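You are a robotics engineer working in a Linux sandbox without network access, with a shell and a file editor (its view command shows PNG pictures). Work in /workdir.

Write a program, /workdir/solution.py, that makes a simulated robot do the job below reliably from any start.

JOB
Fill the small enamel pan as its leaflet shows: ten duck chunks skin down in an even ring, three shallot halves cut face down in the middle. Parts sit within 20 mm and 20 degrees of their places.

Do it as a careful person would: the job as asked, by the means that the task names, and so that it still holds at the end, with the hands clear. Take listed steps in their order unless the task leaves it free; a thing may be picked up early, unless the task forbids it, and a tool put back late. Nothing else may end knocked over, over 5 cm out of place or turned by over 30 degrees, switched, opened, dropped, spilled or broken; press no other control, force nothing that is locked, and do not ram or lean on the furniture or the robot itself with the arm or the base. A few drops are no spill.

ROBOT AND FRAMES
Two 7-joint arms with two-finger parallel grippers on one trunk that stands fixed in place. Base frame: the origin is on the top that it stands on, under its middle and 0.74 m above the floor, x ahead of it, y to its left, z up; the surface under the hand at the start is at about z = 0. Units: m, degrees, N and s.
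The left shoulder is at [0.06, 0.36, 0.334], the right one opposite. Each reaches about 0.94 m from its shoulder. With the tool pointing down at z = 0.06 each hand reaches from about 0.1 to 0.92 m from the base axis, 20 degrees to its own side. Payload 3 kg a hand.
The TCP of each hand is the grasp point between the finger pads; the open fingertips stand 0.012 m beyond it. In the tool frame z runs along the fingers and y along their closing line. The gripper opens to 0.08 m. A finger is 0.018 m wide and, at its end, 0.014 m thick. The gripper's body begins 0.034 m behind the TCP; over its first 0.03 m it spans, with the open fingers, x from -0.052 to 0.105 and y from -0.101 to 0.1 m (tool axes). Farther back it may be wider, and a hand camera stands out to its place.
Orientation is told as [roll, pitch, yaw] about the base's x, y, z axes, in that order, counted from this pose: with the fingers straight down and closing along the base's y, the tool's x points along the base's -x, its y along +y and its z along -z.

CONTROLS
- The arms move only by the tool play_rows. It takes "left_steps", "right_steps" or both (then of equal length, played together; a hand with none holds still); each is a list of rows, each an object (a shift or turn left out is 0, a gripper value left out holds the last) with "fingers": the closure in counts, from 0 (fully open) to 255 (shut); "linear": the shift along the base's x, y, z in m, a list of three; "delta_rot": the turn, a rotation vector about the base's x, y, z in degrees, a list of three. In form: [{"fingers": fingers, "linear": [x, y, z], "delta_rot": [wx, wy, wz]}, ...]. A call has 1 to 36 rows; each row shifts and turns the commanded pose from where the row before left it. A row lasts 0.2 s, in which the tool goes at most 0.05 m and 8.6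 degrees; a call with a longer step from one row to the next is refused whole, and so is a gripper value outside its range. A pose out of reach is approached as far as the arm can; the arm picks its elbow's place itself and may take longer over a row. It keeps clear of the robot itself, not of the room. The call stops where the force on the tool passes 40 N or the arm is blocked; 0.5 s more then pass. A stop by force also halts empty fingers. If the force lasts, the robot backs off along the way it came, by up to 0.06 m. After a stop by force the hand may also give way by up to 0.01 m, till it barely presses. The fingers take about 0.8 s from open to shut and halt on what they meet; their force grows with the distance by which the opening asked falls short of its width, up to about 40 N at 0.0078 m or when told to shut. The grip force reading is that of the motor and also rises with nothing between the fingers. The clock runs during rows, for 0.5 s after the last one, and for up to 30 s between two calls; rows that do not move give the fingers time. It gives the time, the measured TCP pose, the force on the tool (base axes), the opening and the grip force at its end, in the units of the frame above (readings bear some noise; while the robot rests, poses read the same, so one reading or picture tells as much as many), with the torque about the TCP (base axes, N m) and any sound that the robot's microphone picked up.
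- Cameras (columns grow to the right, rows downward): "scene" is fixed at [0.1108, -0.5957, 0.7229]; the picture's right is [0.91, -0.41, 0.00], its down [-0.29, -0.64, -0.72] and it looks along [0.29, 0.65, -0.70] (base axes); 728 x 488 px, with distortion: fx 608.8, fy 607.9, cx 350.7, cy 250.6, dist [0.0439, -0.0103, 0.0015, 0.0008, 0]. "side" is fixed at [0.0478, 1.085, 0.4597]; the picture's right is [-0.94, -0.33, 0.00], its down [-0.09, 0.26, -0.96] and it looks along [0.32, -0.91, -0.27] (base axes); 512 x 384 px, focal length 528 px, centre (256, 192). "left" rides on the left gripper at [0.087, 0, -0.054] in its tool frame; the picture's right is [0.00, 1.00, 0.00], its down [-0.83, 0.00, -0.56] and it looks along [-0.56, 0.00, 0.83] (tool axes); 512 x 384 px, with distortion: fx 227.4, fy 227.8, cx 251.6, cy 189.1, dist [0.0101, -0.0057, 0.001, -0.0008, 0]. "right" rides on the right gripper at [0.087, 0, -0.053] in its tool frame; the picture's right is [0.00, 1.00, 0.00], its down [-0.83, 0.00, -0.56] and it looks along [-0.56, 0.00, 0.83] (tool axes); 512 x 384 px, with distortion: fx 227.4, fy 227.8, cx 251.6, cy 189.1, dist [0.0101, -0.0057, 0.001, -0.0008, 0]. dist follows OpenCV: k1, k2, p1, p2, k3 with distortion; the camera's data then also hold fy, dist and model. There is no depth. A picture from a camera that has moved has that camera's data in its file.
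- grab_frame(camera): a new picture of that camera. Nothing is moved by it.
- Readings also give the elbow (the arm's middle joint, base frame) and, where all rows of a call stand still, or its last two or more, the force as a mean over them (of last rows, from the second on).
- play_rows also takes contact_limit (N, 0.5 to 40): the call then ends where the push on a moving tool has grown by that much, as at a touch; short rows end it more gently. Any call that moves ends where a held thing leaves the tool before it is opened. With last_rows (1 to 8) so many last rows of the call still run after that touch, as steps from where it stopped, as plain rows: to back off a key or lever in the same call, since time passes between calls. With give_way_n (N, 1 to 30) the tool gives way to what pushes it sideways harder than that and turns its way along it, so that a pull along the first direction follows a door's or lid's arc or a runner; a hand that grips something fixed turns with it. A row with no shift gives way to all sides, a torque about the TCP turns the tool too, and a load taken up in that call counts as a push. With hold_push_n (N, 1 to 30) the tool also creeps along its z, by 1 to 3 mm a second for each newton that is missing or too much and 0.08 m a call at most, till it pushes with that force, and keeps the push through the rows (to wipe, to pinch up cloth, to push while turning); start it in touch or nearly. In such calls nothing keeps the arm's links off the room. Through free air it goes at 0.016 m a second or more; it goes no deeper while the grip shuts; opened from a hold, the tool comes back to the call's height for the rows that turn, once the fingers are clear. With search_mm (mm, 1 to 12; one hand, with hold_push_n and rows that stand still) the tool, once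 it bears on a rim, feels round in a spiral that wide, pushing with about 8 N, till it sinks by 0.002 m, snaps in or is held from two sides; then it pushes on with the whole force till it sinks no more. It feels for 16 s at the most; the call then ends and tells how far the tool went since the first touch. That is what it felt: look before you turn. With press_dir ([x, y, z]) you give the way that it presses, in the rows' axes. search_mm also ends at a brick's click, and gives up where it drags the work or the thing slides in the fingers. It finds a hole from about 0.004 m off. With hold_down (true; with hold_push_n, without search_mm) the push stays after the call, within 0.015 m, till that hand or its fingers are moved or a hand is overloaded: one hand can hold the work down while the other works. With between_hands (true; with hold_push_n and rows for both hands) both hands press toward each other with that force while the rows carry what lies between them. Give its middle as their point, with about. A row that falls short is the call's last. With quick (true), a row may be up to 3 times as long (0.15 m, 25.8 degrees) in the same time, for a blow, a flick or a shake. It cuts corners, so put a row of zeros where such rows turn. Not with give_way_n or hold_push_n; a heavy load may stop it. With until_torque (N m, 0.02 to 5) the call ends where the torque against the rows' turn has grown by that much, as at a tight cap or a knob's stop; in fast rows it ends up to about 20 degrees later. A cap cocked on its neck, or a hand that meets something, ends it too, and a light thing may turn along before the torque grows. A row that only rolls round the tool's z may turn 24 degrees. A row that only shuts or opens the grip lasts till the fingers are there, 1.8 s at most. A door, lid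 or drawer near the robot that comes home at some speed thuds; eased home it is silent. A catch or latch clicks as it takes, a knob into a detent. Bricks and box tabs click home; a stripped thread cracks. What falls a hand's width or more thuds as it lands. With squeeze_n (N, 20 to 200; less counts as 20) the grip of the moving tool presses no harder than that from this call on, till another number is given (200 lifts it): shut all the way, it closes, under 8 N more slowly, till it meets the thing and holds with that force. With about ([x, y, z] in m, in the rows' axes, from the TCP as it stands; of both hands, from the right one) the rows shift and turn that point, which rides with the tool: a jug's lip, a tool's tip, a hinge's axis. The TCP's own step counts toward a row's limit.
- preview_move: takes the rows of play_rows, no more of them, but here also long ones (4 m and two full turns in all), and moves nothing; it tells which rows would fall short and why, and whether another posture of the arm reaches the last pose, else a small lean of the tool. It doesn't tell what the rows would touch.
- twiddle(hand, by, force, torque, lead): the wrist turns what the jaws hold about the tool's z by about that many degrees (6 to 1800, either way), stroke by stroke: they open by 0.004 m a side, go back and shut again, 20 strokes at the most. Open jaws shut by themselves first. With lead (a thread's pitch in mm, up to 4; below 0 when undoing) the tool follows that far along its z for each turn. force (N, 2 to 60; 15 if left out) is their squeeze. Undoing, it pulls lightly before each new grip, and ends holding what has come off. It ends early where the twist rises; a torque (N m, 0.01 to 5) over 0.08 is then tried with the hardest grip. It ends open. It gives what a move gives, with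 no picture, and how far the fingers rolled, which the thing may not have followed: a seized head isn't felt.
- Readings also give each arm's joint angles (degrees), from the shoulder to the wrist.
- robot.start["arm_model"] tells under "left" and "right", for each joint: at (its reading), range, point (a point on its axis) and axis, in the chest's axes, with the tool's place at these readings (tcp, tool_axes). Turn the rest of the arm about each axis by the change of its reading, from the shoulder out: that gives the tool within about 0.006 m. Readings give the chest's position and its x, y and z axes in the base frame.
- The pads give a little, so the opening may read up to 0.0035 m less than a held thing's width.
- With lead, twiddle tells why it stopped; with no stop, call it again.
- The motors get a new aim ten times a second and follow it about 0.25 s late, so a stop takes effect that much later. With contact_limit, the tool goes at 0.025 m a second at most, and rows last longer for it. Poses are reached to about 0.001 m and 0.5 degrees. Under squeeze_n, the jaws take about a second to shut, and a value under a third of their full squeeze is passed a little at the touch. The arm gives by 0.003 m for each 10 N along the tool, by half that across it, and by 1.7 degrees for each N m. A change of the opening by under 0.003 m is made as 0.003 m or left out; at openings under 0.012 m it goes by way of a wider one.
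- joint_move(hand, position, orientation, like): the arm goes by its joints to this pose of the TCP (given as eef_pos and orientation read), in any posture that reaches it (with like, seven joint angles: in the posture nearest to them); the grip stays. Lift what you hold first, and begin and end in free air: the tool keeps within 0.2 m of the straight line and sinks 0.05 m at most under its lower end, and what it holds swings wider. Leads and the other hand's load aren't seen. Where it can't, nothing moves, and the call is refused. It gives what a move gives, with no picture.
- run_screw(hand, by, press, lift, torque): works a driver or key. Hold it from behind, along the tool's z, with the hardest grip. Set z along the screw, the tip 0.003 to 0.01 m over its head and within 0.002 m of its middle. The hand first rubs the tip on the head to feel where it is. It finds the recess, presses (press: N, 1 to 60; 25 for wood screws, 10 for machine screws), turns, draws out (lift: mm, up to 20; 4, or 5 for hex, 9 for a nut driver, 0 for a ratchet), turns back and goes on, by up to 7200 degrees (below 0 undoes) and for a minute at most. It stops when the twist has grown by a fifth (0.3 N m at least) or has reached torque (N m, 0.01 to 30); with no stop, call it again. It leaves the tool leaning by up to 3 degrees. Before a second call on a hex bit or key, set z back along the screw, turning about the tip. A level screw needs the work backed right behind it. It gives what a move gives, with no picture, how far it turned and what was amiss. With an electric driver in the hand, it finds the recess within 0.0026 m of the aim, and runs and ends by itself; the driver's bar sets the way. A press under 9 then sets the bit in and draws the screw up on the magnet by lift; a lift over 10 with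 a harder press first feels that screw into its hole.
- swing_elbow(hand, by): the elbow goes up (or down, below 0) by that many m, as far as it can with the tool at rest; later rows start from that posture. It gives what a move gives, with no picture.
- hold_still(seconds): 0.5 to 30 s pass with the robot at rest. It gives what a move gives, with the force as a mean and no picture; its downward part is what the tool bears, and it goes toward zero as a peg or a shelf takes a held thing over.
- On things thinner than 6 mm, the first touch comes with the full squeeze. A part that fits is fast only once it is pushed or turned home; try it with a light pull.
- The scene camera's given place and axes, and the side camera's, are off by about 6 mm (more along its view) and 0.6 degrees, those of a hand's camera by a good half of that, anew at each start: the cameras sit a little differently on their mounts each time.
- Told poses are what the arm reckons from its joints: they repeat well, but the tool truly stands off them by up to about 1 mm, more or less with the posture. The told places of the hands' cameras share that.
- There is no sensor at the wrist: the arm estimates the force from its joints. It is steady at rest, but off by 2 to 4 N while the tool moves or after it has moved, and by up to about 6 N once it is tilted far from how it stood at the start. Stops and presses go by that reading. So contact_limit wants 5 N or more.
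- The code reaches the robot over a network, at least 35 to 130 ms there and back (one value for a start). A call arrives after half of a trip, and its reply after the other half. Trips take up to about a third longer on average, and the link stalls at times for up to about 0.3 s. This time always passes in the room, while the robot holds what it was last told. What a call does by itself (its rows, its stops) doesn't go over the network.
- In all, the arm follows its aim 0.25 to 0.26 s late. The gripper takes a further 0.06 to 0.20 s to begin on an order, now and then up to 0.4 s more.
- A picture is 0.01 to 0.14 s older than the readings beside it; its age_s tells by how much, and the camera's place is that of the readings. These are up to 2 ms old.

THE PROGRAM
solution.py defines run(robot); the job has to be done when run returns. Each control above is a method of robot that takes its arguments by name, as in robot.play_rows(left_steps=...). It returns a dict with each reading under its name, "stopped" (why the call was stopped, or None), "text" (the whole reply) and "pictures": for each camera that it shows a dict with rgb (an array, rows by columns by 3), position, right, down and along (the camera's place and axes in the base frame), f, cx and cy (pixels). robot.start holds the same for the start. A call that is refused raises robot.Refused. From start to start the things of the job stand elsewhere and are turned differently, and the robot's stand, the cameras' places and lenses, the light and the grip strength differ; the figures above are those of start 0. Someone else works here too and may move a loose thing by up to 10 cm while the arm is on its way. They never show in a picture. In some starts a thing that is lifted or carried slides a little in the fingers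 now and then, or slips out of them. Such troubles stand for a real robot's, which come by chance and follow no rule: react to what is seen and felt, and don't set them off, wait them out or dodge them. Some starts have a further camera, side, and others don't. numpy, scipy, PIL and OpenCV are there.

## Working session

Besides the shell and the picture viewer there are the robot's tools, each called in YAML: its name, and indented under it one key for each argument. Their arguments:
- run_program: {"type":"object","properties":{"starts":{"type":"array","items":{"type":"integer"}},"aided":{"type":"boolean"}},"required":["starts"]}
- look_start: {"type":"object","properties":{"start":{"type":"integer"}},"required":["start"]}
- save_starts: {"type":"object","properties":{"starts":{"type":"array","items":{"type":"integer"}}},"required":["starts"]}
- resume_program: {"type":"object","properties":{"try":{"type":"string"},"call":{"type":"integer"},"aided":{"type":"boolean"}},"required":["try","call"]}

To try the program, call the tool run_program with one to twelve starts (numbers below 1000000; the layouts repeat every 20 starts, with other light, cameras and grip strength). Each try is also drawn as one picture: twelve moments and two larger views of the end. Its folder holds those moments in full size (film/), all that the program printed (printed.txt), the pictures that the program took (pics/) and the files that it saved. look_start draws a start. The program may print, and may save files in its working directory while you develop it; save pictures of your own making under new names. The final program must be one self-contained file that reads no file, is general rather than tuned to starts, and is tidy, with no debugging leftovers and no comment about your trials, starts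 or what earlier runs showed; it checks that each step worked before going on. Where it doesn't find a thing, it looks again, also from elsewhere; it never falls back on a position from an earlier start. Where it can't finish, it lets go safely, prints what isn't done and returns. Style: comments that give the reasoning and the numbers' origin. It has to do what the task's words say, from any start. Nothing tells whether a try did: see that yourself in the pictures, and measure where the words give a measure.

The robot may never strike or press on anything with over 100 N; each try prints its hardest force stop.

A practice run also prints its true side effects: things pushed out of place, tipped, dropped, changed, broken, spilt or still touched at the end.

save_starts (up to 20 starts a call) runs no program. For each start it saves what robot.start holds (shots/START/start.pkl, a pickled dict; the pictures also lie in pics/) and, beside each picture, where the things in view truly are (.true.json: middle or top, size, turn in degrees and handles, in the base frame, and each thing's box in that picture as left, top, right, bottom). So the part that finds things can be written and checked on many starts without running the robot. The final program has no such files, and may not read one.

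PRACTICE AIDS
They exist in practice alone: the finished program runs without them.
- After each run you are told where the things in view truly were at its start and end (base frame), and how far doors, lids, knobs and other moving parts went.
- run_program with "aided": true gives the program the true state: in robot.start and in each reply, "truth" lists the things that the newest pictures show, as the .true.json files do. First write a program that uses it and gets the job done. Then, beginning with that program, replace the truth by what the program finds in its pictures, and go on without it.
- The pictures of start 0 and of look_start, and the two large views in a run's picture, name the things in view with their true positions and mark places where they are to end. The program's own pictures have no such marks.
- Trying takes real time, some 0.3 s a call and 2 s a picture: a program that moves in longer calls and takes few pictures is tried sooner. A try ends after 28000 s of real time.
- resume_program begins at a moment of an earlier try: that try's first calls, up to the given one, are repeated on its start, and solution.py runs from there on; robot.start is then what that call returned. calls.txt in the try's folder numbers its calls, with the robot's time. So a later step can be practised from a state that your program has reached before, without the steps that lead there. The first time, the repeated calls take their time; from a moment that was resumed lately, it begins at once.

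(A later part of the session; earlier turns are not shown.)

View /tmp/m.png

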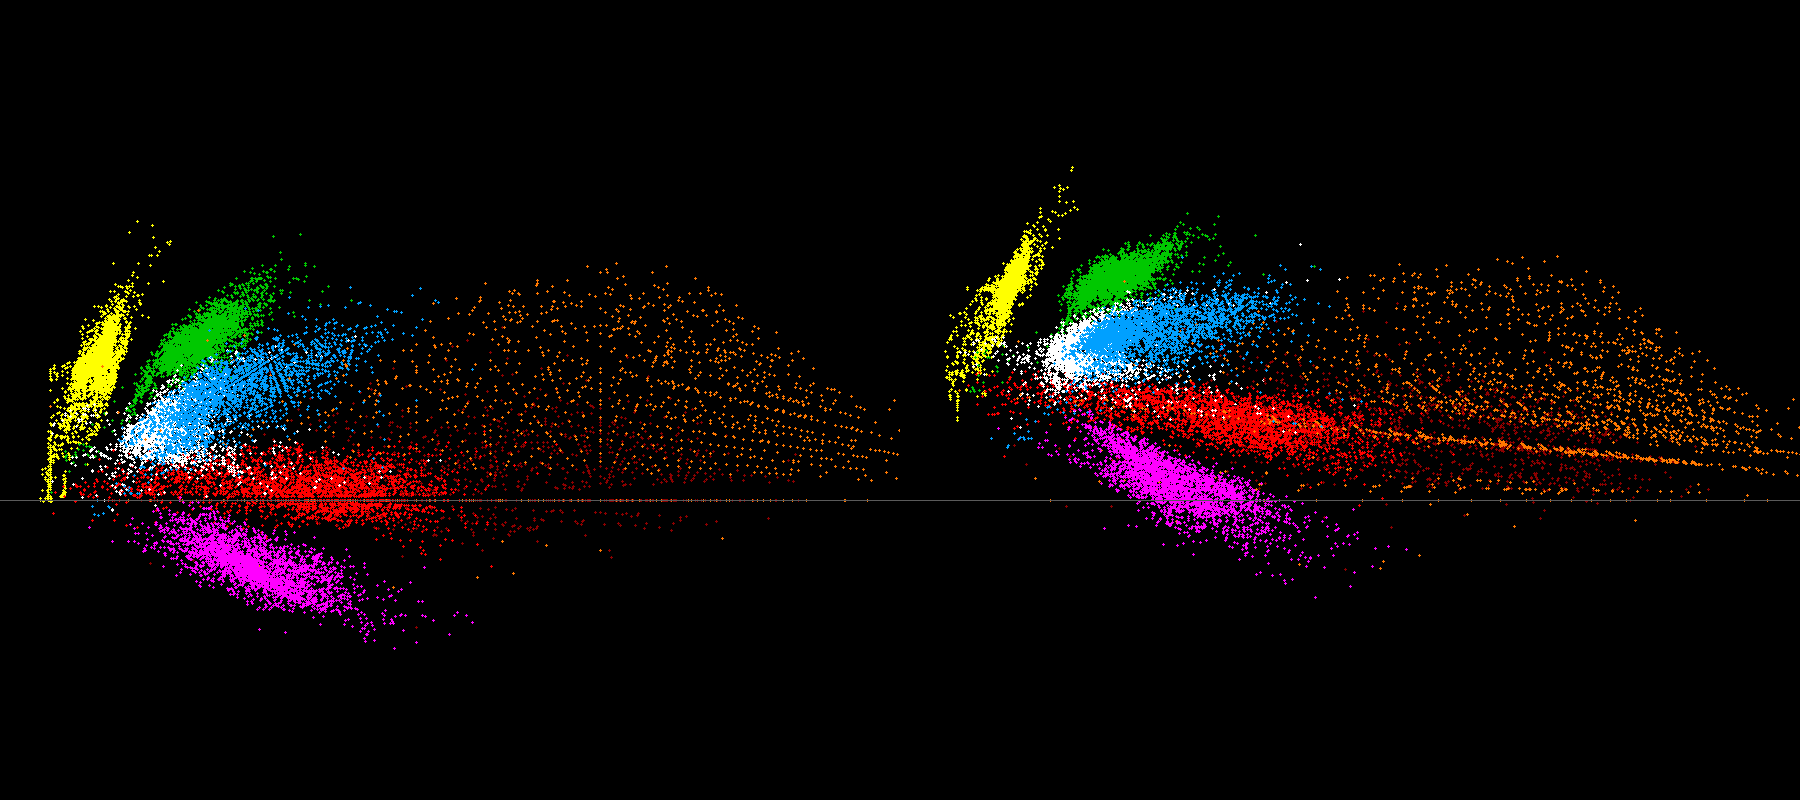

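```bash
cd /workdir && ls -la . src dev runs && cat src/a_head.py src/b_view.py src/c_pan.py
```

```text
.:
total 40
drwxr-xr-x  8 agent agent 4096 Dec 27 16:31 .
drwxr-xr-x 22 root  root  4096 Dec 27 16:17 ..
drwxr-xr-x  2 agent agent 4096 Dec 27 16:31 dev
drwxr-xr-x  2 agent agent 4096 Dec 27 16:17 pics
drwxr-xr-x 16 agent agent 4096 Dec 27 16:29 runs
drwxr-xr-x 22 agent agent 4096 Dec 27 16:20 shots
-rw-r--r--  1 agent agent 4254 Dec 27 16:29 solution.py
drwxr-xr-x  2 agent agent 4096 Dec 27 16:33 src
drwxr-xr-x  3 agent agent 4096 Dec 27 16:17 start0

dev:
total 24
drwxr-xr-x 2 agent agent 4096 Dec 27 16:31 .
drwxr-xr-x 8 agent agent 4096 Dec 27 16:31 ..
-rw-r--r-- 1 agent agent  500 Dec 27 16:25 cam.py
-rw-r--r-- 1 agent agent 1098 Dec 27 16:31 data.py
-rw-r--r-- 1 agent agent  672 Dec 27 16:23 mont.py
-rw-r--r-- 1 agent agent 2904 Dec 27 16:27 plib.py

runs:
total 64
drwxr-xr-x 16 agent agent 4096 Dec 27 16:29 .
drwxr-xr-x  8 agent agent 4096 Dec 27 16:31 ..
drwxr-xr-x  3 agent agent 4096 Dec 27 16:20 002_start1
drwxr-xr-x  4 agent agent 4096 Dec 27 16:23 003_start0
drwxr-xr-x  4 agent agent 4096 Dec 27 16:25 004_start0
drwxr-xr-x  4 agent agent 4096 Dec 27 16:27 005_start0
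drwxr-xr-x  4 agent agent 4096 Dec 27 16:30 006_start0
drwxr-xr-x  4 agent agent 4096 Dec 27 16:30 006_start1
drwxr-xr-x  4 agent agent 4096 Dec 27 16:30 006_start10
drwxr-xr-x  4 agent agent 4096 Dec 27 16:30 006_start11
drwxr-xr-x  4 agent agent 4096 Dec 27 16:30 006_start12
drwxr-xr-x  4 agent agent 4096 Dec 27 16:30 006_start16
drwxr-xr-x  4 agent agent 4096 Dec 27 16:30 006_start18
drwxr-xr-x  4 agent agent 4096 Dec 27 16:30 006_start2
drwxr-xr-x  4 agent agent 4096 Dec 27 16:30 006_start4
drwxr-xr-x  4 agent agent 4096 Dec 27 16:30 006_start8

src:
total 24
drwxr-xr-x 2 agent agent 4096 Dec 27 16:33 .
drwxr-xr-x 8 agent agent 4096 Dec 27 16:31 ..
-rw-r--r-- 1 agent agent 1007 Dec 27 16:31 a_head.py
-rw-r--r-- 1 agent agent 3791 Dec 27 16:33 b_view.py
-rw-r--r-- 1 agent agent 6628 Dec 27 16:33 c_pan.py
"""Fill the enamel pan as its leaflet shows: three shallot halves, then ten duck chunks."""
import itertools
from dataclasses import dataclass

import cv2
import numpy as np
from scipy import ndimage
from scipy.optimize import least_squares, linear_sum_assignment, minimize
from scipy.spatial import ConvexHull
from scipy.spatial.transform import Rotation

UP = np.array([0.0, 0.0, 1.0])
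TOOL_DOWN = np.diag([-1.0, 1.0, -1.0])


def turn(rotvec):
    return Rotation.from_rotvec(rotvec).as_matrix()


def turn_z(degrees):
    c, s = np.cos(np.radians(degrees)), np.sin(np.radians(degrees))
    return np.array([[c, -s, 0], [s, c, 0], [0, 0, 1.0]])


def turn_y(degrees):
    c, s = np.cos(np.radians(degrees)), np.sin(np.radians(degrees))
    return np.array([[c, 0, s], [0, 1.0, 0], [-s, 0, c]])


def heading(degrees):
    return turn_z(degrees)[:, 0]


def bearing(v):
    return np.degrees(np.arctan2(v[1], v[0]))


def wrap(degrees, period=360):
    return (degrees + period / 2) % period - period / 2


class View:
    """One picture of a hand camera, with the geometry to go between pixels and the base frame."""

    def __init__(self, picture, opening, mount=np.zeros(6)):
        self.rgb = np.ascontiguousarray(picture["rgb"])
        self.told_place = np.array(picture["position"], float)
        self.told_axes = np.column_stack([picture[k] for k in ("right", "down", "along")])
        self.focal = np.array([picture["f"], picture.get("fy", picture["f"])])
        self.middle = np.array([picture["cx"], picture["cy"]])
        self.dist = np.array(picture.get("dist", np.zeros(5)), float)
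        self.remount(mount)
        self.open = self.unblocked(opening)

    def remount(self, mount):
        """mount: the camera's true shift (m) and turn (rad) from its told pose, in its own axes."""
        self.place = self.told_place + self.told_axes @ mount[:3]
        self.axes = self.told_axes @ turn(mount[3:])

    def pixels(self, local):
        depth = np.maximum(local[..., 2], 1e-3)
        x, y = np.clip(local[..., 0] / depth, -2, 2), np.clip(local[..., 1] / depth, -2, 2)
        k1, k2, p1, p2, _ = self.dist
        r2 = np.minimum(x * x + y * y, 2.5)
        gain = 1 + k1 * r2 + k2 * r2 * r2
        bent = np.stack([x * gain + 2 * p1 * x * y + p2 * (r2 + 2 * x * x),
                         y * gain + p1 * (r2 + 2 * y * y) + 2 * p2 * x * y], -1)
        return bent * self.focal + self.middle

    def project(self, points):
        return self.pixels((points - self.place) @ self.axes)

    def local_rays(self, pixels):
        matrix = np.array([[self.focal[0], 0, self.middle[0]], [0, self.focal[1], self.middle[1]], [0, 0, 1]])
        flat = cv2.undistortPoints(np.asarray(pixels, float).reshape(-1, 1, 2), matrix, self.dist)[:, 0]
        rays = np.column_stack([flat, np.ones(len(flat))])
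        return rays / np.linalg.norm(rays, axis=1, keepdims=True)

    def on_plane(self, pixels, z):
        rays = self.local_rays(pixels) @ self.axes.T
        return self.place + rays * ((z - self.place[2]) / np.minimum(rays[:, 2:], -1e-3))

    def unblocked(self, opening):
        """1 where the camera sees past its own fingers and palm, with room for the mount's error."""
        mask = np.ones(self.rgb.shape[:2], np.uint8)
        camera = np.array([0.087, 0, -0.054])
        axes = np.array([[0, 1, 0], [-0.829, 0, -0.559], [-0.559, 0, 0.829]]).T
        for low, high in finger_boxes(opening) + [((-0.02, -0.1, -0.06), (0.02, 0.1, -0.034))]:
            corners = np.array(list(itertools.product(*zip(np.subtract(low, 0.004), np.add(high, 0.004)))))
            outline = self.pixels((corners - camera) @ axes).astype(np.int32)
            cv2.fillConvexPoly(mask, cv2.convexHull(outline), 0)
        return mask

    def sample(self, image, points):
        """The image's values at a grid of base points (rows, columns, 3); 0 outside the picture."""
        where = self.project(points).astype(np.float32)
        return cv2.remap(image, where, None, cv2.INTER_LINEAR)


def finger_boxes(opening):
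    """Both fingers as boxes in the tool frame: the tip with its pad, the slant, the wide root."""
    boxes = []
    for inner, outer, top, bottom, half in ((0, 0.0145, -0.004, 0.012, 0.009),
                                            (0.006, 0.020, -0.013, -0.004, 0.010),
                                            (0.009, 0.026, -0.034, -0.013, 0.0105)):
        for side in (1, -1):
            a, b = sorted((side * (opening / 2 + inner), side * (opening / 2 + outer)))
            boxes.append(((-half, a, top), (half, b, bottom)))
    return boxes


def plane_grid(low, high, step, z):
    x, y = np.meshgrid(np.arange(low[0], high[0], step), np.arange(low[1], high[1], step), indexing="ij")
    return np.stack([x, y, np.full_like(x, z)], -1)


# The pan: a black bead round the rim, and a white handle on either side.
RIM_RADIUS, RIM_Z, BEAD = 0.1165, 0.0425, 0.0022
HANDLE_Z = 0.038
HANDLE_LINE = np.array([(0.120, 0.038), (0.128, 0.034), (0.136, 0.029), (0.141, 0.018), (0.141, 0.006)])
HANDLE_LINE = np.vstack([HANDLE_LINE, HANDLE_LINE[::-1] * (1, -1)])
MOUNT_SPREAD = np.array([0.003] * 3 + [0.006] * 3)  # the hand cameras' stated error, m and rad
TOP_LOW, TOP_HIGH = np.array([0.0, -0.56]), np.array([0.76, 0.56])  # the part of the top that is watched


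def spot_pan(views):
    """The pan's middle to a few mm: where a circle of the rim's size goes from bright to dark."""
    step = 0.002
    grid = plane_grid(TOP_LOW, TOP_HIGH, step, RIM_Z)
    span = np.arange(-62, 63) * step
    dx, dy = np.meshgrid(span, span, indexing="ij")
    radius = np.hypot(dx, dy) + 1e-9
    ring = np.exp(-0.5 * ((radius - RIM_RADIUS + BEAD) / 0.002) ** 2)
    votes = 0
    for view in views:
        level = np.log(view.sample(view.rgb[..., 1], grid) + np.float32(20))
        seen = cv2.erode(view.sample(view.open, grid), np.ones((5, 5), np.uint8))
        slope = np.stack(np.gradient(level)) * seen
        slope /= np.maximum(np.hypot(*slope), 0.25)
        for part, outward in zip(slope, (dx, dy)):
            votes = votes - cv2.filter2D(part, -1, ring * outward / radius / ring.sum(), borderType=cv2.BORDER_CONSTANT)
    return grid[np.unravel_index(np.argmax(votes), votes.shape)][:2]


def rim_rays(view, middle):
    """Rays, in the camera's axes, to where the enamel meets the bead."""
    angles = np.radians(np.arange(0, 360, 3))
    outward = np.column_stack([np.cos(angles), np.sin(angles), 0 * angles])
    radii = RIM_RADIUS - BEAD + np.arange(-0.009, 0.009, 0.0003)
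    points = np.append(middle, RIM_Z) + outward[:, None] * radii[:, None]
    level = ndimage.gaussian_filter1d(view.sample(view.rgb[..., 1].astype(np.float32), points), 2, axis=1)
    edge = np.argmin(np.gradient(level, axis=1)[:, 8:-8], axis=1) + 8
    rows = np.arange(len(angles))
    good = view.sample(view.open, points).all(axis=1) & (level[rows, edge + 6] < 0.7 * level[rows, edge - 6])
    return view.local_rays(view.project(points[rows, edge][good])) if good.any() else np.zeros((0, 3))


def rim_misses(view, rays, middle):
    """By how much each ray misses grazing the bead on its inner side."""
    rays = rays @ view.axes.T
    hits = (view.place + rays * (RIM_Z - view.place[2]) / rays[:, 2:])[:, :2] - middle
    radius = np.linalg.norm(hits, axis=1)
    slant = np.sum(hits * rays[:, :2], axis=1) / radius / rays[:, 2]
    return (radius - RIM_RADIUS) / np.hypot(1, slant) + BEAD


def find_pan(views, last_yaw):
    """The pan's middle and the bearing of the handle nearer to last_yaw, or None if too little shows."""
    middle = spot_pan(views)
    for _ in range(2):
        rays = [rim_rays(view, middle) for view in views]
        if sum(map(len, rays)) < 40:
            return None
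        fit = least_squares(lambda m: np.concatenate([rim_misses(v, r, m) for v, r in zip(views, rays)]),
                            middle, loss="cauchy", f_scale=0.0007)
        middle = fit.x
    if np.sum(np.abs(fit.fun) < 0.0015) < 36:  # 108 degrees of rim
        return None
    yaws = last_yaw + np.arange(-90, 90, 0.5)
    turns = np.array([turn_z(yaw)[:2, :2] for yaw in np.concatenate([yaws, yaws + 180])])
    side = np.gradient(HANDLE_LINE, axis=0) @ [[0, -1], [1, 0]]
    side *= 0.007 / np.linalg.norm(side, axis=1, keepdims=True)
    ridge = 0
    for view in views:
        levels, seen = [], 1
        for line in (HANDLE_LINE, HANDLE_LINE + side, HANDLE_LINE - side):
            flat = middle + np.einsum("nij,kj->nki", turns, line)
            points = np.concatenate([flat, np.full(flat.shape[:2] + (1,), HANDLE_Z)], -1)
            levels.append(np.log(view.sample(view.rgb[..., 2], points) + 20.0))  # wood has little blue
            seen = seen * view.sample(view.open, points)
        ridge = ridge + np.mean(np.clip(levels[0] - np.maximum(levels[1], levels[2]), 0, 1) * seen, axis=1)
    ridge = ndimage.gaussian_filter1d(ridge.reshape(2, -1).sum(axis=0), 2, mode="wrap")
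    return middle, (yaws[np.argmax(ridge)] if ridge.max() > 0.25 else None)


def calibrate(views):
    """One camera's mount: rays to what two pictures share must meet, and the rim must have its size."""
    low, high, step = np.array([0.05, -0.5]), np.array([0.7, 0.5]), 0.001
    grid = plane_grid(low, high, step, 0.01)
    sift, found = cv2.SIFT_create(1500, contrastThreshold=0.015), []
    for view in views:
        # Laid flat on the top, all pictures show a feature at one size and turn.
        flat = view.sample(cv2.cvtColor(view.rgb, cv2.COLOR_RGB2GRAY), grid)
        mask = cv2.erode(view.sample(view.open, grid), np.ones((9, 9), np.uint8))
        keys, marks = sift.detectAndCompute(flat, mask)
        spots = np.array([key.pt[::-1] for key in keys]) * step + low
        pixels = view.project(np.column_stack([spots, np.full(len(spots), 0.01)]))
        found.append((spots, np.array([key.angle for key in keys]), marks, view.local_rays(pixels)))
    pairs = []
    for i, j in itertools.combinations(range(len(views)), 2):
        (spots_i, turns_i, marks_i, rays_i), (spots_j, turns_j, marks_j, rays_j) = found[i], found[j]
        alike = (np.linalg.norm(spots_i[:, None] - spots_j, axis=2) < 0.05) & (
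            np.abs(wrap(turns_i[:, None] - turns_j)) < 25)
        kept = [(m[0].queryIdx, m[0].trainIdx)
                for m in cv2.BFMatcher().knnMatch(marks_i, marks_j, k=2, mask=alike.astype(np.uint8))
                if len(m) == 2 and m[0].distance < min(0.7 * m[1].distance, 250)]
        if kept:
            a, b = np.array(kept).T
            pairs.append((views[i], rays_i[a], views[j], rays_j[b]))

    def misses(x):
        """In units of their expected size: 0.7 mm, a pixel at the survey's distance."""
        for view in views:
            view.remount(x[:6] * MOUNT_SPREAD)
        gaps = [rim_misses(view, rays, middle + x[6:] / 1000) for view, rays in zip(views, rims)]
        for one, rays_one, two, rays_two in pairs:
            across = np.cross(rays_one @ one.axes.T, rays_two @ two.axes.T)
            gaps.append(across @ (two.place - one.place) / np.linalg.norm(across, axis=1))
        return np.concatenate([x[:6], np.concatenate(gaps) / 0.0007])

    middle, x = spot_pan(views), np.zeros(8)
    for loss in ("soft_l1", "cauchy"):
        rims = [rim_rays(view, middle + x[6:] / 1000) for view in views]
        x = least_squares(misses, x, loss=loss).x
    return x[:6] * MOUNT_SPREAD, np.mean(np.abs(misses(x)) < 2)
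```

```bash
cd /workdir && cat dev/data.py dev/plib.py dev/mont.py && cat solution.py && ls runs/006_start0 && cat shots/0/pics/*left.true.json | head -c 3000
```

```text
import sys,pickle,glob,os,time,numpy as np,cv2
sys.path.insert(0,'/workdir/dev')
from mont import mont
import types
S=types.ModuleType('S'); sys.modules['S']=S
src=''.join(open(f).read() for f in sorted(glob.glob('/workdir/src/*.py')))
open('/tmp/S_all.py','w').write(src)
exec(compile(src,'/tmp/S_all.py','exec'),S.__dict__)
def L(f): return pickle.load(open(f,'rb'))
STARTS=[0,1,2,4,8,10,11,12,16,18]
def views(s,cal=True,close=False):
    d=f'/workdir/runs/006_start{s}'
    out={}
    for h in 'lr':
        vs=[S.View(L(f'{d}/{h}{i}.pkl'),0.08) for i in range(7)]
        if cal:
            f=f'/tmp/mount_{s}{h}.npy'
            if not os.path.exists(f): np.save(f,S.calibrate(vs)[0])
            m=np.load(f)
            if close: vs=[S.View(L(f),0.08) for f in sorted(glob.glob(f'{d}/{h}c*.pkl'))]
            for v in vs: v.remount(m)
        out[h]=vs
    return out
def truth(s):
    import json
    th={}
    for f in glob.glob(f'/workdir/shots/{s%20}/pics/*.true.json'):
        for t in json.load(open(f))['things']: th[(t['name'],tuple(t['centre']))]=t
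    return list(th.values())
import numpy as np, pickle, cv2, time
from scipy.spatial.transform import Rotation as Rot
R0=np.diag([-1.,1,-1])
def Rm(rpy): return Rot.from_euler('xyz',rpy,degrees=True).as_matrix()@R0
class P:
    def __init__(s,robot):
        s.r=robot; s.last=robot.start; s.n=0
    def pose(s,h): return np.array(s.last[h+'_eef_pos']),Rm(s.last[h+'_orientation'])
    def go(s,h,p,rpy=None,fingers=None,step=0.03,**kw):
        p0,Ra=s.pose(h)
        Rb=Ra if rpy is None else Rm(rpy)
        d=np.array(p)-p0; w=np.degrees(Rot.from_matrix(Rb@Ra.T).as_rotvec())
        n=int(max(1,np.ceil(np.linalg.norm(d)/step),np.ceil(np.linalg.norm(w)/7)))
        row={'linear':list(d/n),'delta_rot':list(w/n)}
        if fingers is not None: row['fingers']=fingers
        t=time.time()
        s.last=s.r.play_rows(**{h+'_steps':[row]*n},**kw)
        print(h,'->',np.round(p,4),rpy,'|',s.last[h+'_eef_pos'],s.last[h+'_orientation'],s.last[h+'_ft_force'],s.last[h+'_width'],s.last['stopped'],list(s.last.get('pictures',{})),round(time.time()-t,2))
        return s.last
    def grip(s,h,f,**kw):
        s.last=s.r.play_rows(**{h+'_steps':[{'fingers':f}]},**kw)
        print(h,'grip',f,s.last[h+'_width'],s.last[h+'_finger_force'],s.last['stopped'])
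    def pic(s,c,name):
        t=time.time()
        o=s.r.grab_frame(camera=c)
        d=dict(o['pictures'][c]); d['rd']={k:v for k,v in s.last.items() if k not in('pictures',)}; d['truth']=o.get('truth')
        pickle.dump(d,open(f'{name}.pkl','wb'))
        print('pic',name,list(o),round(time.time()-t,2))
        return d
def Ryp(yaw,pitch): return Rm([0,pitch,yaw])
class Q(P):
    def __init__(s,robot):
        P.__init__(s,robot); s.yp={'left':(0,0),'right':(0,0)}
    def mv(s,h,p,yaw=None,pitch=None,fingers=None,step=0.03,quiet=False,**kw):
        p0,Ra=s.pose(h); y0,t0=s.yp[h]
        yaw=y0 if yaw is None else yaw; pitch=t0 if pitch is None else pitch
        d=np.array(p)-p0
        n=int(max(1,np.ceil(np.linalg.norm(d)/step),np.ceil(np.hypot(yaw-y0,pitch-t0)/7.5)))
        rows=[]
        for i in range(1,n+1):
            Rb=Ryp(y0+(yaw-y0)*i/n,t0+(pitch-t0)*i/n)
            rows.append({'linear':list(d/n),'delta_rot':list(np.degrees(Rot.from_matrix(Rb@Ra.T).as_rotvec()))}); Ra=Rb
            if fingers is not None: rows[-1]['fingers']=fingers
        for k in range(0,n,36): s.last=s.r.play_rows(**{h+'_steps':rows[k:k+36]},**kw)
        s.yp[h]=(yaw,pitch)
        L=s.last
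        if not quiet or L['stopped']: print(h,'->',np.round(p,4),round(yaw),round(pitch),'|',L[h+'_eef_pos'],L[h+'_orientation'],L[h+'_ft_force'],L[h+'_width'],L[h+'_joint angles'],L['stopped'])
        return L
def cnt(w): return int(round(255*(1-w/0.08)))
def near(tr,xy,name='chunk'):
    t=min([t for t in tr if name in t['name']],key=lambda t:np.hypot(t['centre'][0]-xy[0],t['centre'][1]-xy[1]))
    return {k:t[k] for k in('centre','yaw','tilt','foot_top_z')}
import sys,pickle,cv2,numpy as np
def load(f):
    if f.endswith('.pkl'): return pickle.load(open(f,'rb'))['rgb'][:,:,::-1].copy()
    return cv2.imread(f)
def mont(ims,cols,out='/tmp/m.png',sc=1):
    ims=[cv2.resize(i,None,fx=sc,fy=sc,interpolation=cv2.INTER_CUBIC if sc>1 else cv2.INTER_AREA) for i in ims]
    h=max(i.shape[0] for i in ims);w=max(i.shape[1] for i in ims)
    rows=-(-len(ims)//cols)
    o=np.zeros((rows*h,cols*w,3),np.uint8)
    for k,i in enumerate(ims): o[k//cols*h:k//cols*h+i.shape[0],k%cols*w:k%cols*w+i.shape[1]]=i
    cv2.imwrite(out,o)
if __name__=='__main__':
    mont([load(f) for f in sys.argv[3:]],int(sys.argv[1]),sc=float(sys.argv[2]))
import numpy as np, pickle, cv2, time
from scipy.spatial.transform import Rotation as Rot
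R0=np.diag([-1.,1,-1])
def Rm(rpy): return Rot.from_euler('xyz',rpy,degrees=True).as_matrix()@R0
class P:
    def __init__(s,robot):
        s.r=robot; s.last=robot.start; s.n=0
    def pose(s,h): return np.array(s.last[h+'_eef_pos']),Rm(s.last[h+'_orientation'])
    def go(s,h,p,rpy=None,fingers=None,step=0.03,**kw):
        p0,Ra=s.pose(h)
        Rb=Ra if rpy is None else Rm(rpy)
        d=np.array(p)-p0; w=np.degrees(Rot.from_matrix(Rb@Ra.T).as_rotvec())
        n=int(max(1,np.ceil(np.linalg.norm(d)/step),np.ceil(np.linalg.norm(w)/7)))
        row={'linear':list(d/n),'delta_rot':list(w/n)}
        if fingers is not None: row['fingers']=fingers
        t=time.time()
        s.last=s.r.play_rows(**{h+'_steps':[row]*n},**kw)
        print(h,'->',np.round(p,4),rpy,'|',s.last[h+'_eef_pos'],s.last[h+'_orientation'],s.last[h+'_ft_force'],s.last[h+'_width'],s.last['stopped'],list(s.last.get('pictures',{})),round(time.time()-t,2))
        return s.last
    def grip(s,h,f,**kw):
        s.last=s.r.play_rows(**{h+'_steps':[{'fingers':f}]},**kw)
        print(h,'grip',f,s.last[h+'_width'],s.last[h+'_finger_force'],s.last['stopped'])
    def pic(s,c,name):
        t=time.time()
        o=s.r.grab_frame(camera=c)
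        d=dict(o['pictures'][c]); d['rd']={k:v for k,v in s.last.items() if k not in('pictures',)}; d['truth']=o.get('truth')
        pickle.dump(d,open(f'{name}.pkl','wb'))
        print('pic',name,list(o),round(time.time()-t,2))
        return d
def Ryp(yaw,pitch): return Rm([0,pitch,yaw])
class Q(P):
    def __init__(s,robot):
        P.__init__(s,robot); s.yp={'left':(0,0),'right':(0,0)}
    def mv(s,h,p,yaw=None,pitch=None,fingers=None,step=0.03,quiet=False,**kw):
        p0,Ra=s.pose(h); y0,t0=s.yp[h]
        yaw=y0 if yaw is None else yaw; pitch=t0 if pitch is None else pitch
        d=np.array(p)-p0
        n=int(max(1,np.ceil(np.linalg.norm(d)/step),np.ceil(np.hypot(yaw-y0,pitch-t0)/7.5)))
        rows=[]
        for i in range(1,n+1):
            Rb=Ryp(y0+(yaw-y0)*i/n,t0+(pitch-t0)*i/n)
            rows.append({'linear':list(d/n),'delta_rot':list(np.degrees(Rot.from_matrix(Rb@Ra.T).as_rotvec()))}); Ra=Rb
            if fingers is not None: rows[-1]['fingers']=fingers
        for k in range(0,n,36): s.last=s.r.play_rows(**{h+'_steps':rows[k:k+36]},**kw)
        s.yp[h]=(yaw,pitch)
        L=s.last
        if not quiet or L['stopped']: print(h,'->',np.round(p,4),round(yaw),round(pitch),'|',L[h+'_eef_pos'],L[h+'_orientation'],L[h+'_ft_force'],L[h+'_width'],L[h+'_joint angles'],L['stopped'])
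        return L
def cnt(w): return int(round(255*(1-w/0.08)))
def near(tr,xy,name='chunk'):
    t=min([t for t in tr if name in t['name']],key=lambda t:np.hypot(t['centre'][0]-xy[0],t['centre'][1]-xy[1]))
    return {k:t[k] for k in('centre','yaw','tilt','foot_top_z')}
def run(robot):
    p=Q(robot)
    p.pic=lambda c,name:pickle.dump(dict((lambda o:dict(o['pictures'][c],truth=o.get('truth')))(robot.grab_frame(camera=c)),rd={k:v for k,v in p.last.items() if k not in('pictures','truth','text')}),open(name+'.pkl','wb'))
    pickle.dump(robot.start,open('start.pkl','wb'))
    tr=robot.start['truth']
    for h,s in (('left',1),('right',-1)):
        q=p.pose(h)[0]; p.mv(h,[q[0],q[1],0.40],quiet=True)
    p.mv('right',[0.36,-0.58,0.42],-30,0)
    for h,s in (('left',1),('right',-1)):
        for i,(x,y,z,yaw,pit) in enumerate(((0.42,0.15,0.25,0,34),(0.30,0.0,0.24,0,34),(0.44,-0.05,0.22,0,20),(0.33,-0.2,0.22,0,34),(0.45,-0.22,0.22,-20,15),(0.36,-0.22,0.2,-90,30),(0.27,-0.15,0.24,-150,25))):
            p.mv(h,[x,y*s,z],yaw*s,pit); p.pic(h,f'{h[0]}{i}')
        parts=[t for t in tr if ('chunk' in t['name'] or 'shallot' in t['name']) and (t['centre'][1]-[u for u in tr if 'enamel' in u['name']][0]['centre'][1])*s<0]
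        parts.sort(key=lambda t:t['centre'][0])
        for i,t in enumerate(parts[1::2]):
            c=t['centre']; yaw=(-150,-70,0,-30)[i]*s
            p.mv(h,[min(c[0],0.45),max(min(c[1],0.3),-0.25),0.12],yaw,(10,20,0,10)[i]); p.pic(h,f'{h[0]}c{i}')
        p.mv(h,[0.40,0.0,0.25],0,0,quiet=True)
        p.mv(h,[0.45,0.3*s,0.42],0,0,quiet=True)
        p.mv(h,[0.36,0.58*s,0.42],30*s,0)
calls.txt
film
film.png
l0.pkl
l1.pkl
l2.pkl
l3.pkl
l4.pkl
l5.pkl
l6.pkl
lc0.pkl
lc1.pkl
lc2.pkl
pics
printed.txt
r0.pkl
r1.pkl
r2.pkl
r3.pkl
r4.pkl
r5.pkl
r6.pkl
rc0.pkl
rc1.pkl
rc2.pkl
solution.py
start.pkl
{"time_s": 0.0, "things": [{"name": "small enamel pan", "centre": [0.357, 0.002, 0.022], "size": [0.238, 0.296, 0.044], "yaw": -88.0, "tilt": 0, "foot_top_z": [0.0, 0.045], "handles": [[0.216, -0.003, 0.038], [0.497, 0.007, 0.038]], "box": [-13, -10, 113, 76]}, {"name": "smoked duck chunk", "centre": [0.252, 0.226, 0.022], "size": [0.032, 0.024, 0.026], "yaw": 100.0, "tilt": 90, "foot_top_z": [0.01, 0.034]}, {"name": "smoked duck chunk", "centre": [0.29, 0.175, 0.022], "size": [0.032, 0.024, 0.026], "yaw": -80.0, "tilt": 90, "foot_top_z": [0.01, 0.034]}, {"name": "smoked duck chunk", "centre": [0.326, 0.228, 0.022], "size": [0.032, 0.024, 0.026], "yaw": 92.0, "tilt": 90, "foot_top_z": [0.01, 0.034]}, {"name": "smoked duck chunk", "centre": [0.364, 0.177, 0.022], "size": [0.032, 0.024, 0.026], "yaw": 86.0, "tilt": 90, "foot_top_z": [0.01, 0.034]}, {"name": "smoked duck chunk", "centre": [0.4, 0.23, 0.022], "size": [0.032, 0.024, 0.026], "yaw": -101.0, "tilt": 90, "foot_top_z": [0.01, 0.034]}, {"name": "smoked duck chunk", "centre": [0.438, 0.179, 0.022], "size": [0.032, 0.024, 0.026], "yaw": 88.0, "tilt": 90, "foot_top_z": [0.01, 0.034], "box": [185, -10, 221, 17]}, {"name": "smoked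 duck chunk", "centre": [0.251, -0.241, 0.022], "size": [0.032, 0.024, 0.026], "yaw": 89.0, "tilt": 90, "foot_top_z": [0.01, 0.034]}, {"name": "smoked duck chunk", "centre": [0.287, -0.188, 0.022], "size": [0.032, 0.024, 0.026], "yaw": -102.0, "tilt": 90, "foot_top_z": [0.01, 0.034]}, {"name": "smoked duck chunk", "centre": [0.325, -0.24, 0.022], "size": [0.032, 0.024, 0.026], "yaw": 78.0, "tilt": 90, "foot_top_z": [0.01, 0.034]}, {"name": "smoked duck chunk", "centre": [0.361, -0.187, 0.022], "size": [0.032, 0.024, 0.026], "yaw": 105.0, "tilt": 90, "foot_top_z": [0.01, 0.034]}, {"name": "halved shallot", "centre": [0.399, -0.238, 0.02], "size": [0.033, 0.033, 0.02], "yaw": 91.0, "tilt": 0, "foot_top_z": [0.01, 0.03]}, {"name": "halved shallot", "centre": [0.435, -0.185, 0.02], "size": [0.033, 0.033, 0.02], "yaw": 141.0, "tilt": 0, "foot_top_z": [0.01, 0.03]}, {"name": "halved shallot", "centre": [0.467, -0.255, 0.02], "size": [0.033, 0.033, 0.02], "yaw": 128.0, "tilt": 0, "foot_top_z": [0.01, 0.03]}, {"name": "duck pan leaflet", "centre": [0.633, 0.087, 0.133], "size": [0.42, 0.193, 0.265], "yaw": -91.0, "tilt": 0, "foot_top_z": [0.0, 0.265], "box": [-14, 97, 347, 380]}, {"name": "narrow walnut board", "centre": [0.363, 0.203, 0.005], "size": [0.108, 0.28, 0.01], "yaw": -88.0, "tilt": 0, "foot_top_z": [0.0, 0.01], "box": [177, -10, 285, 74]}]}
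```

```bash
cd /workdir && python3 dev/mont.py 3 1 runs/006_start0/l0.pkl runs/006_start0/l1.pkl runs/006_start0/l3.pkl runs/006_start0/l4.pkl runs/006_start0/lc0.pkl runs/006_start0/lc2.pkl runs/006_start0/rc0.pkl runs/006_start0/rc1.pkl runs/006_start0/r3.pkl
```

```text
(no output)
```

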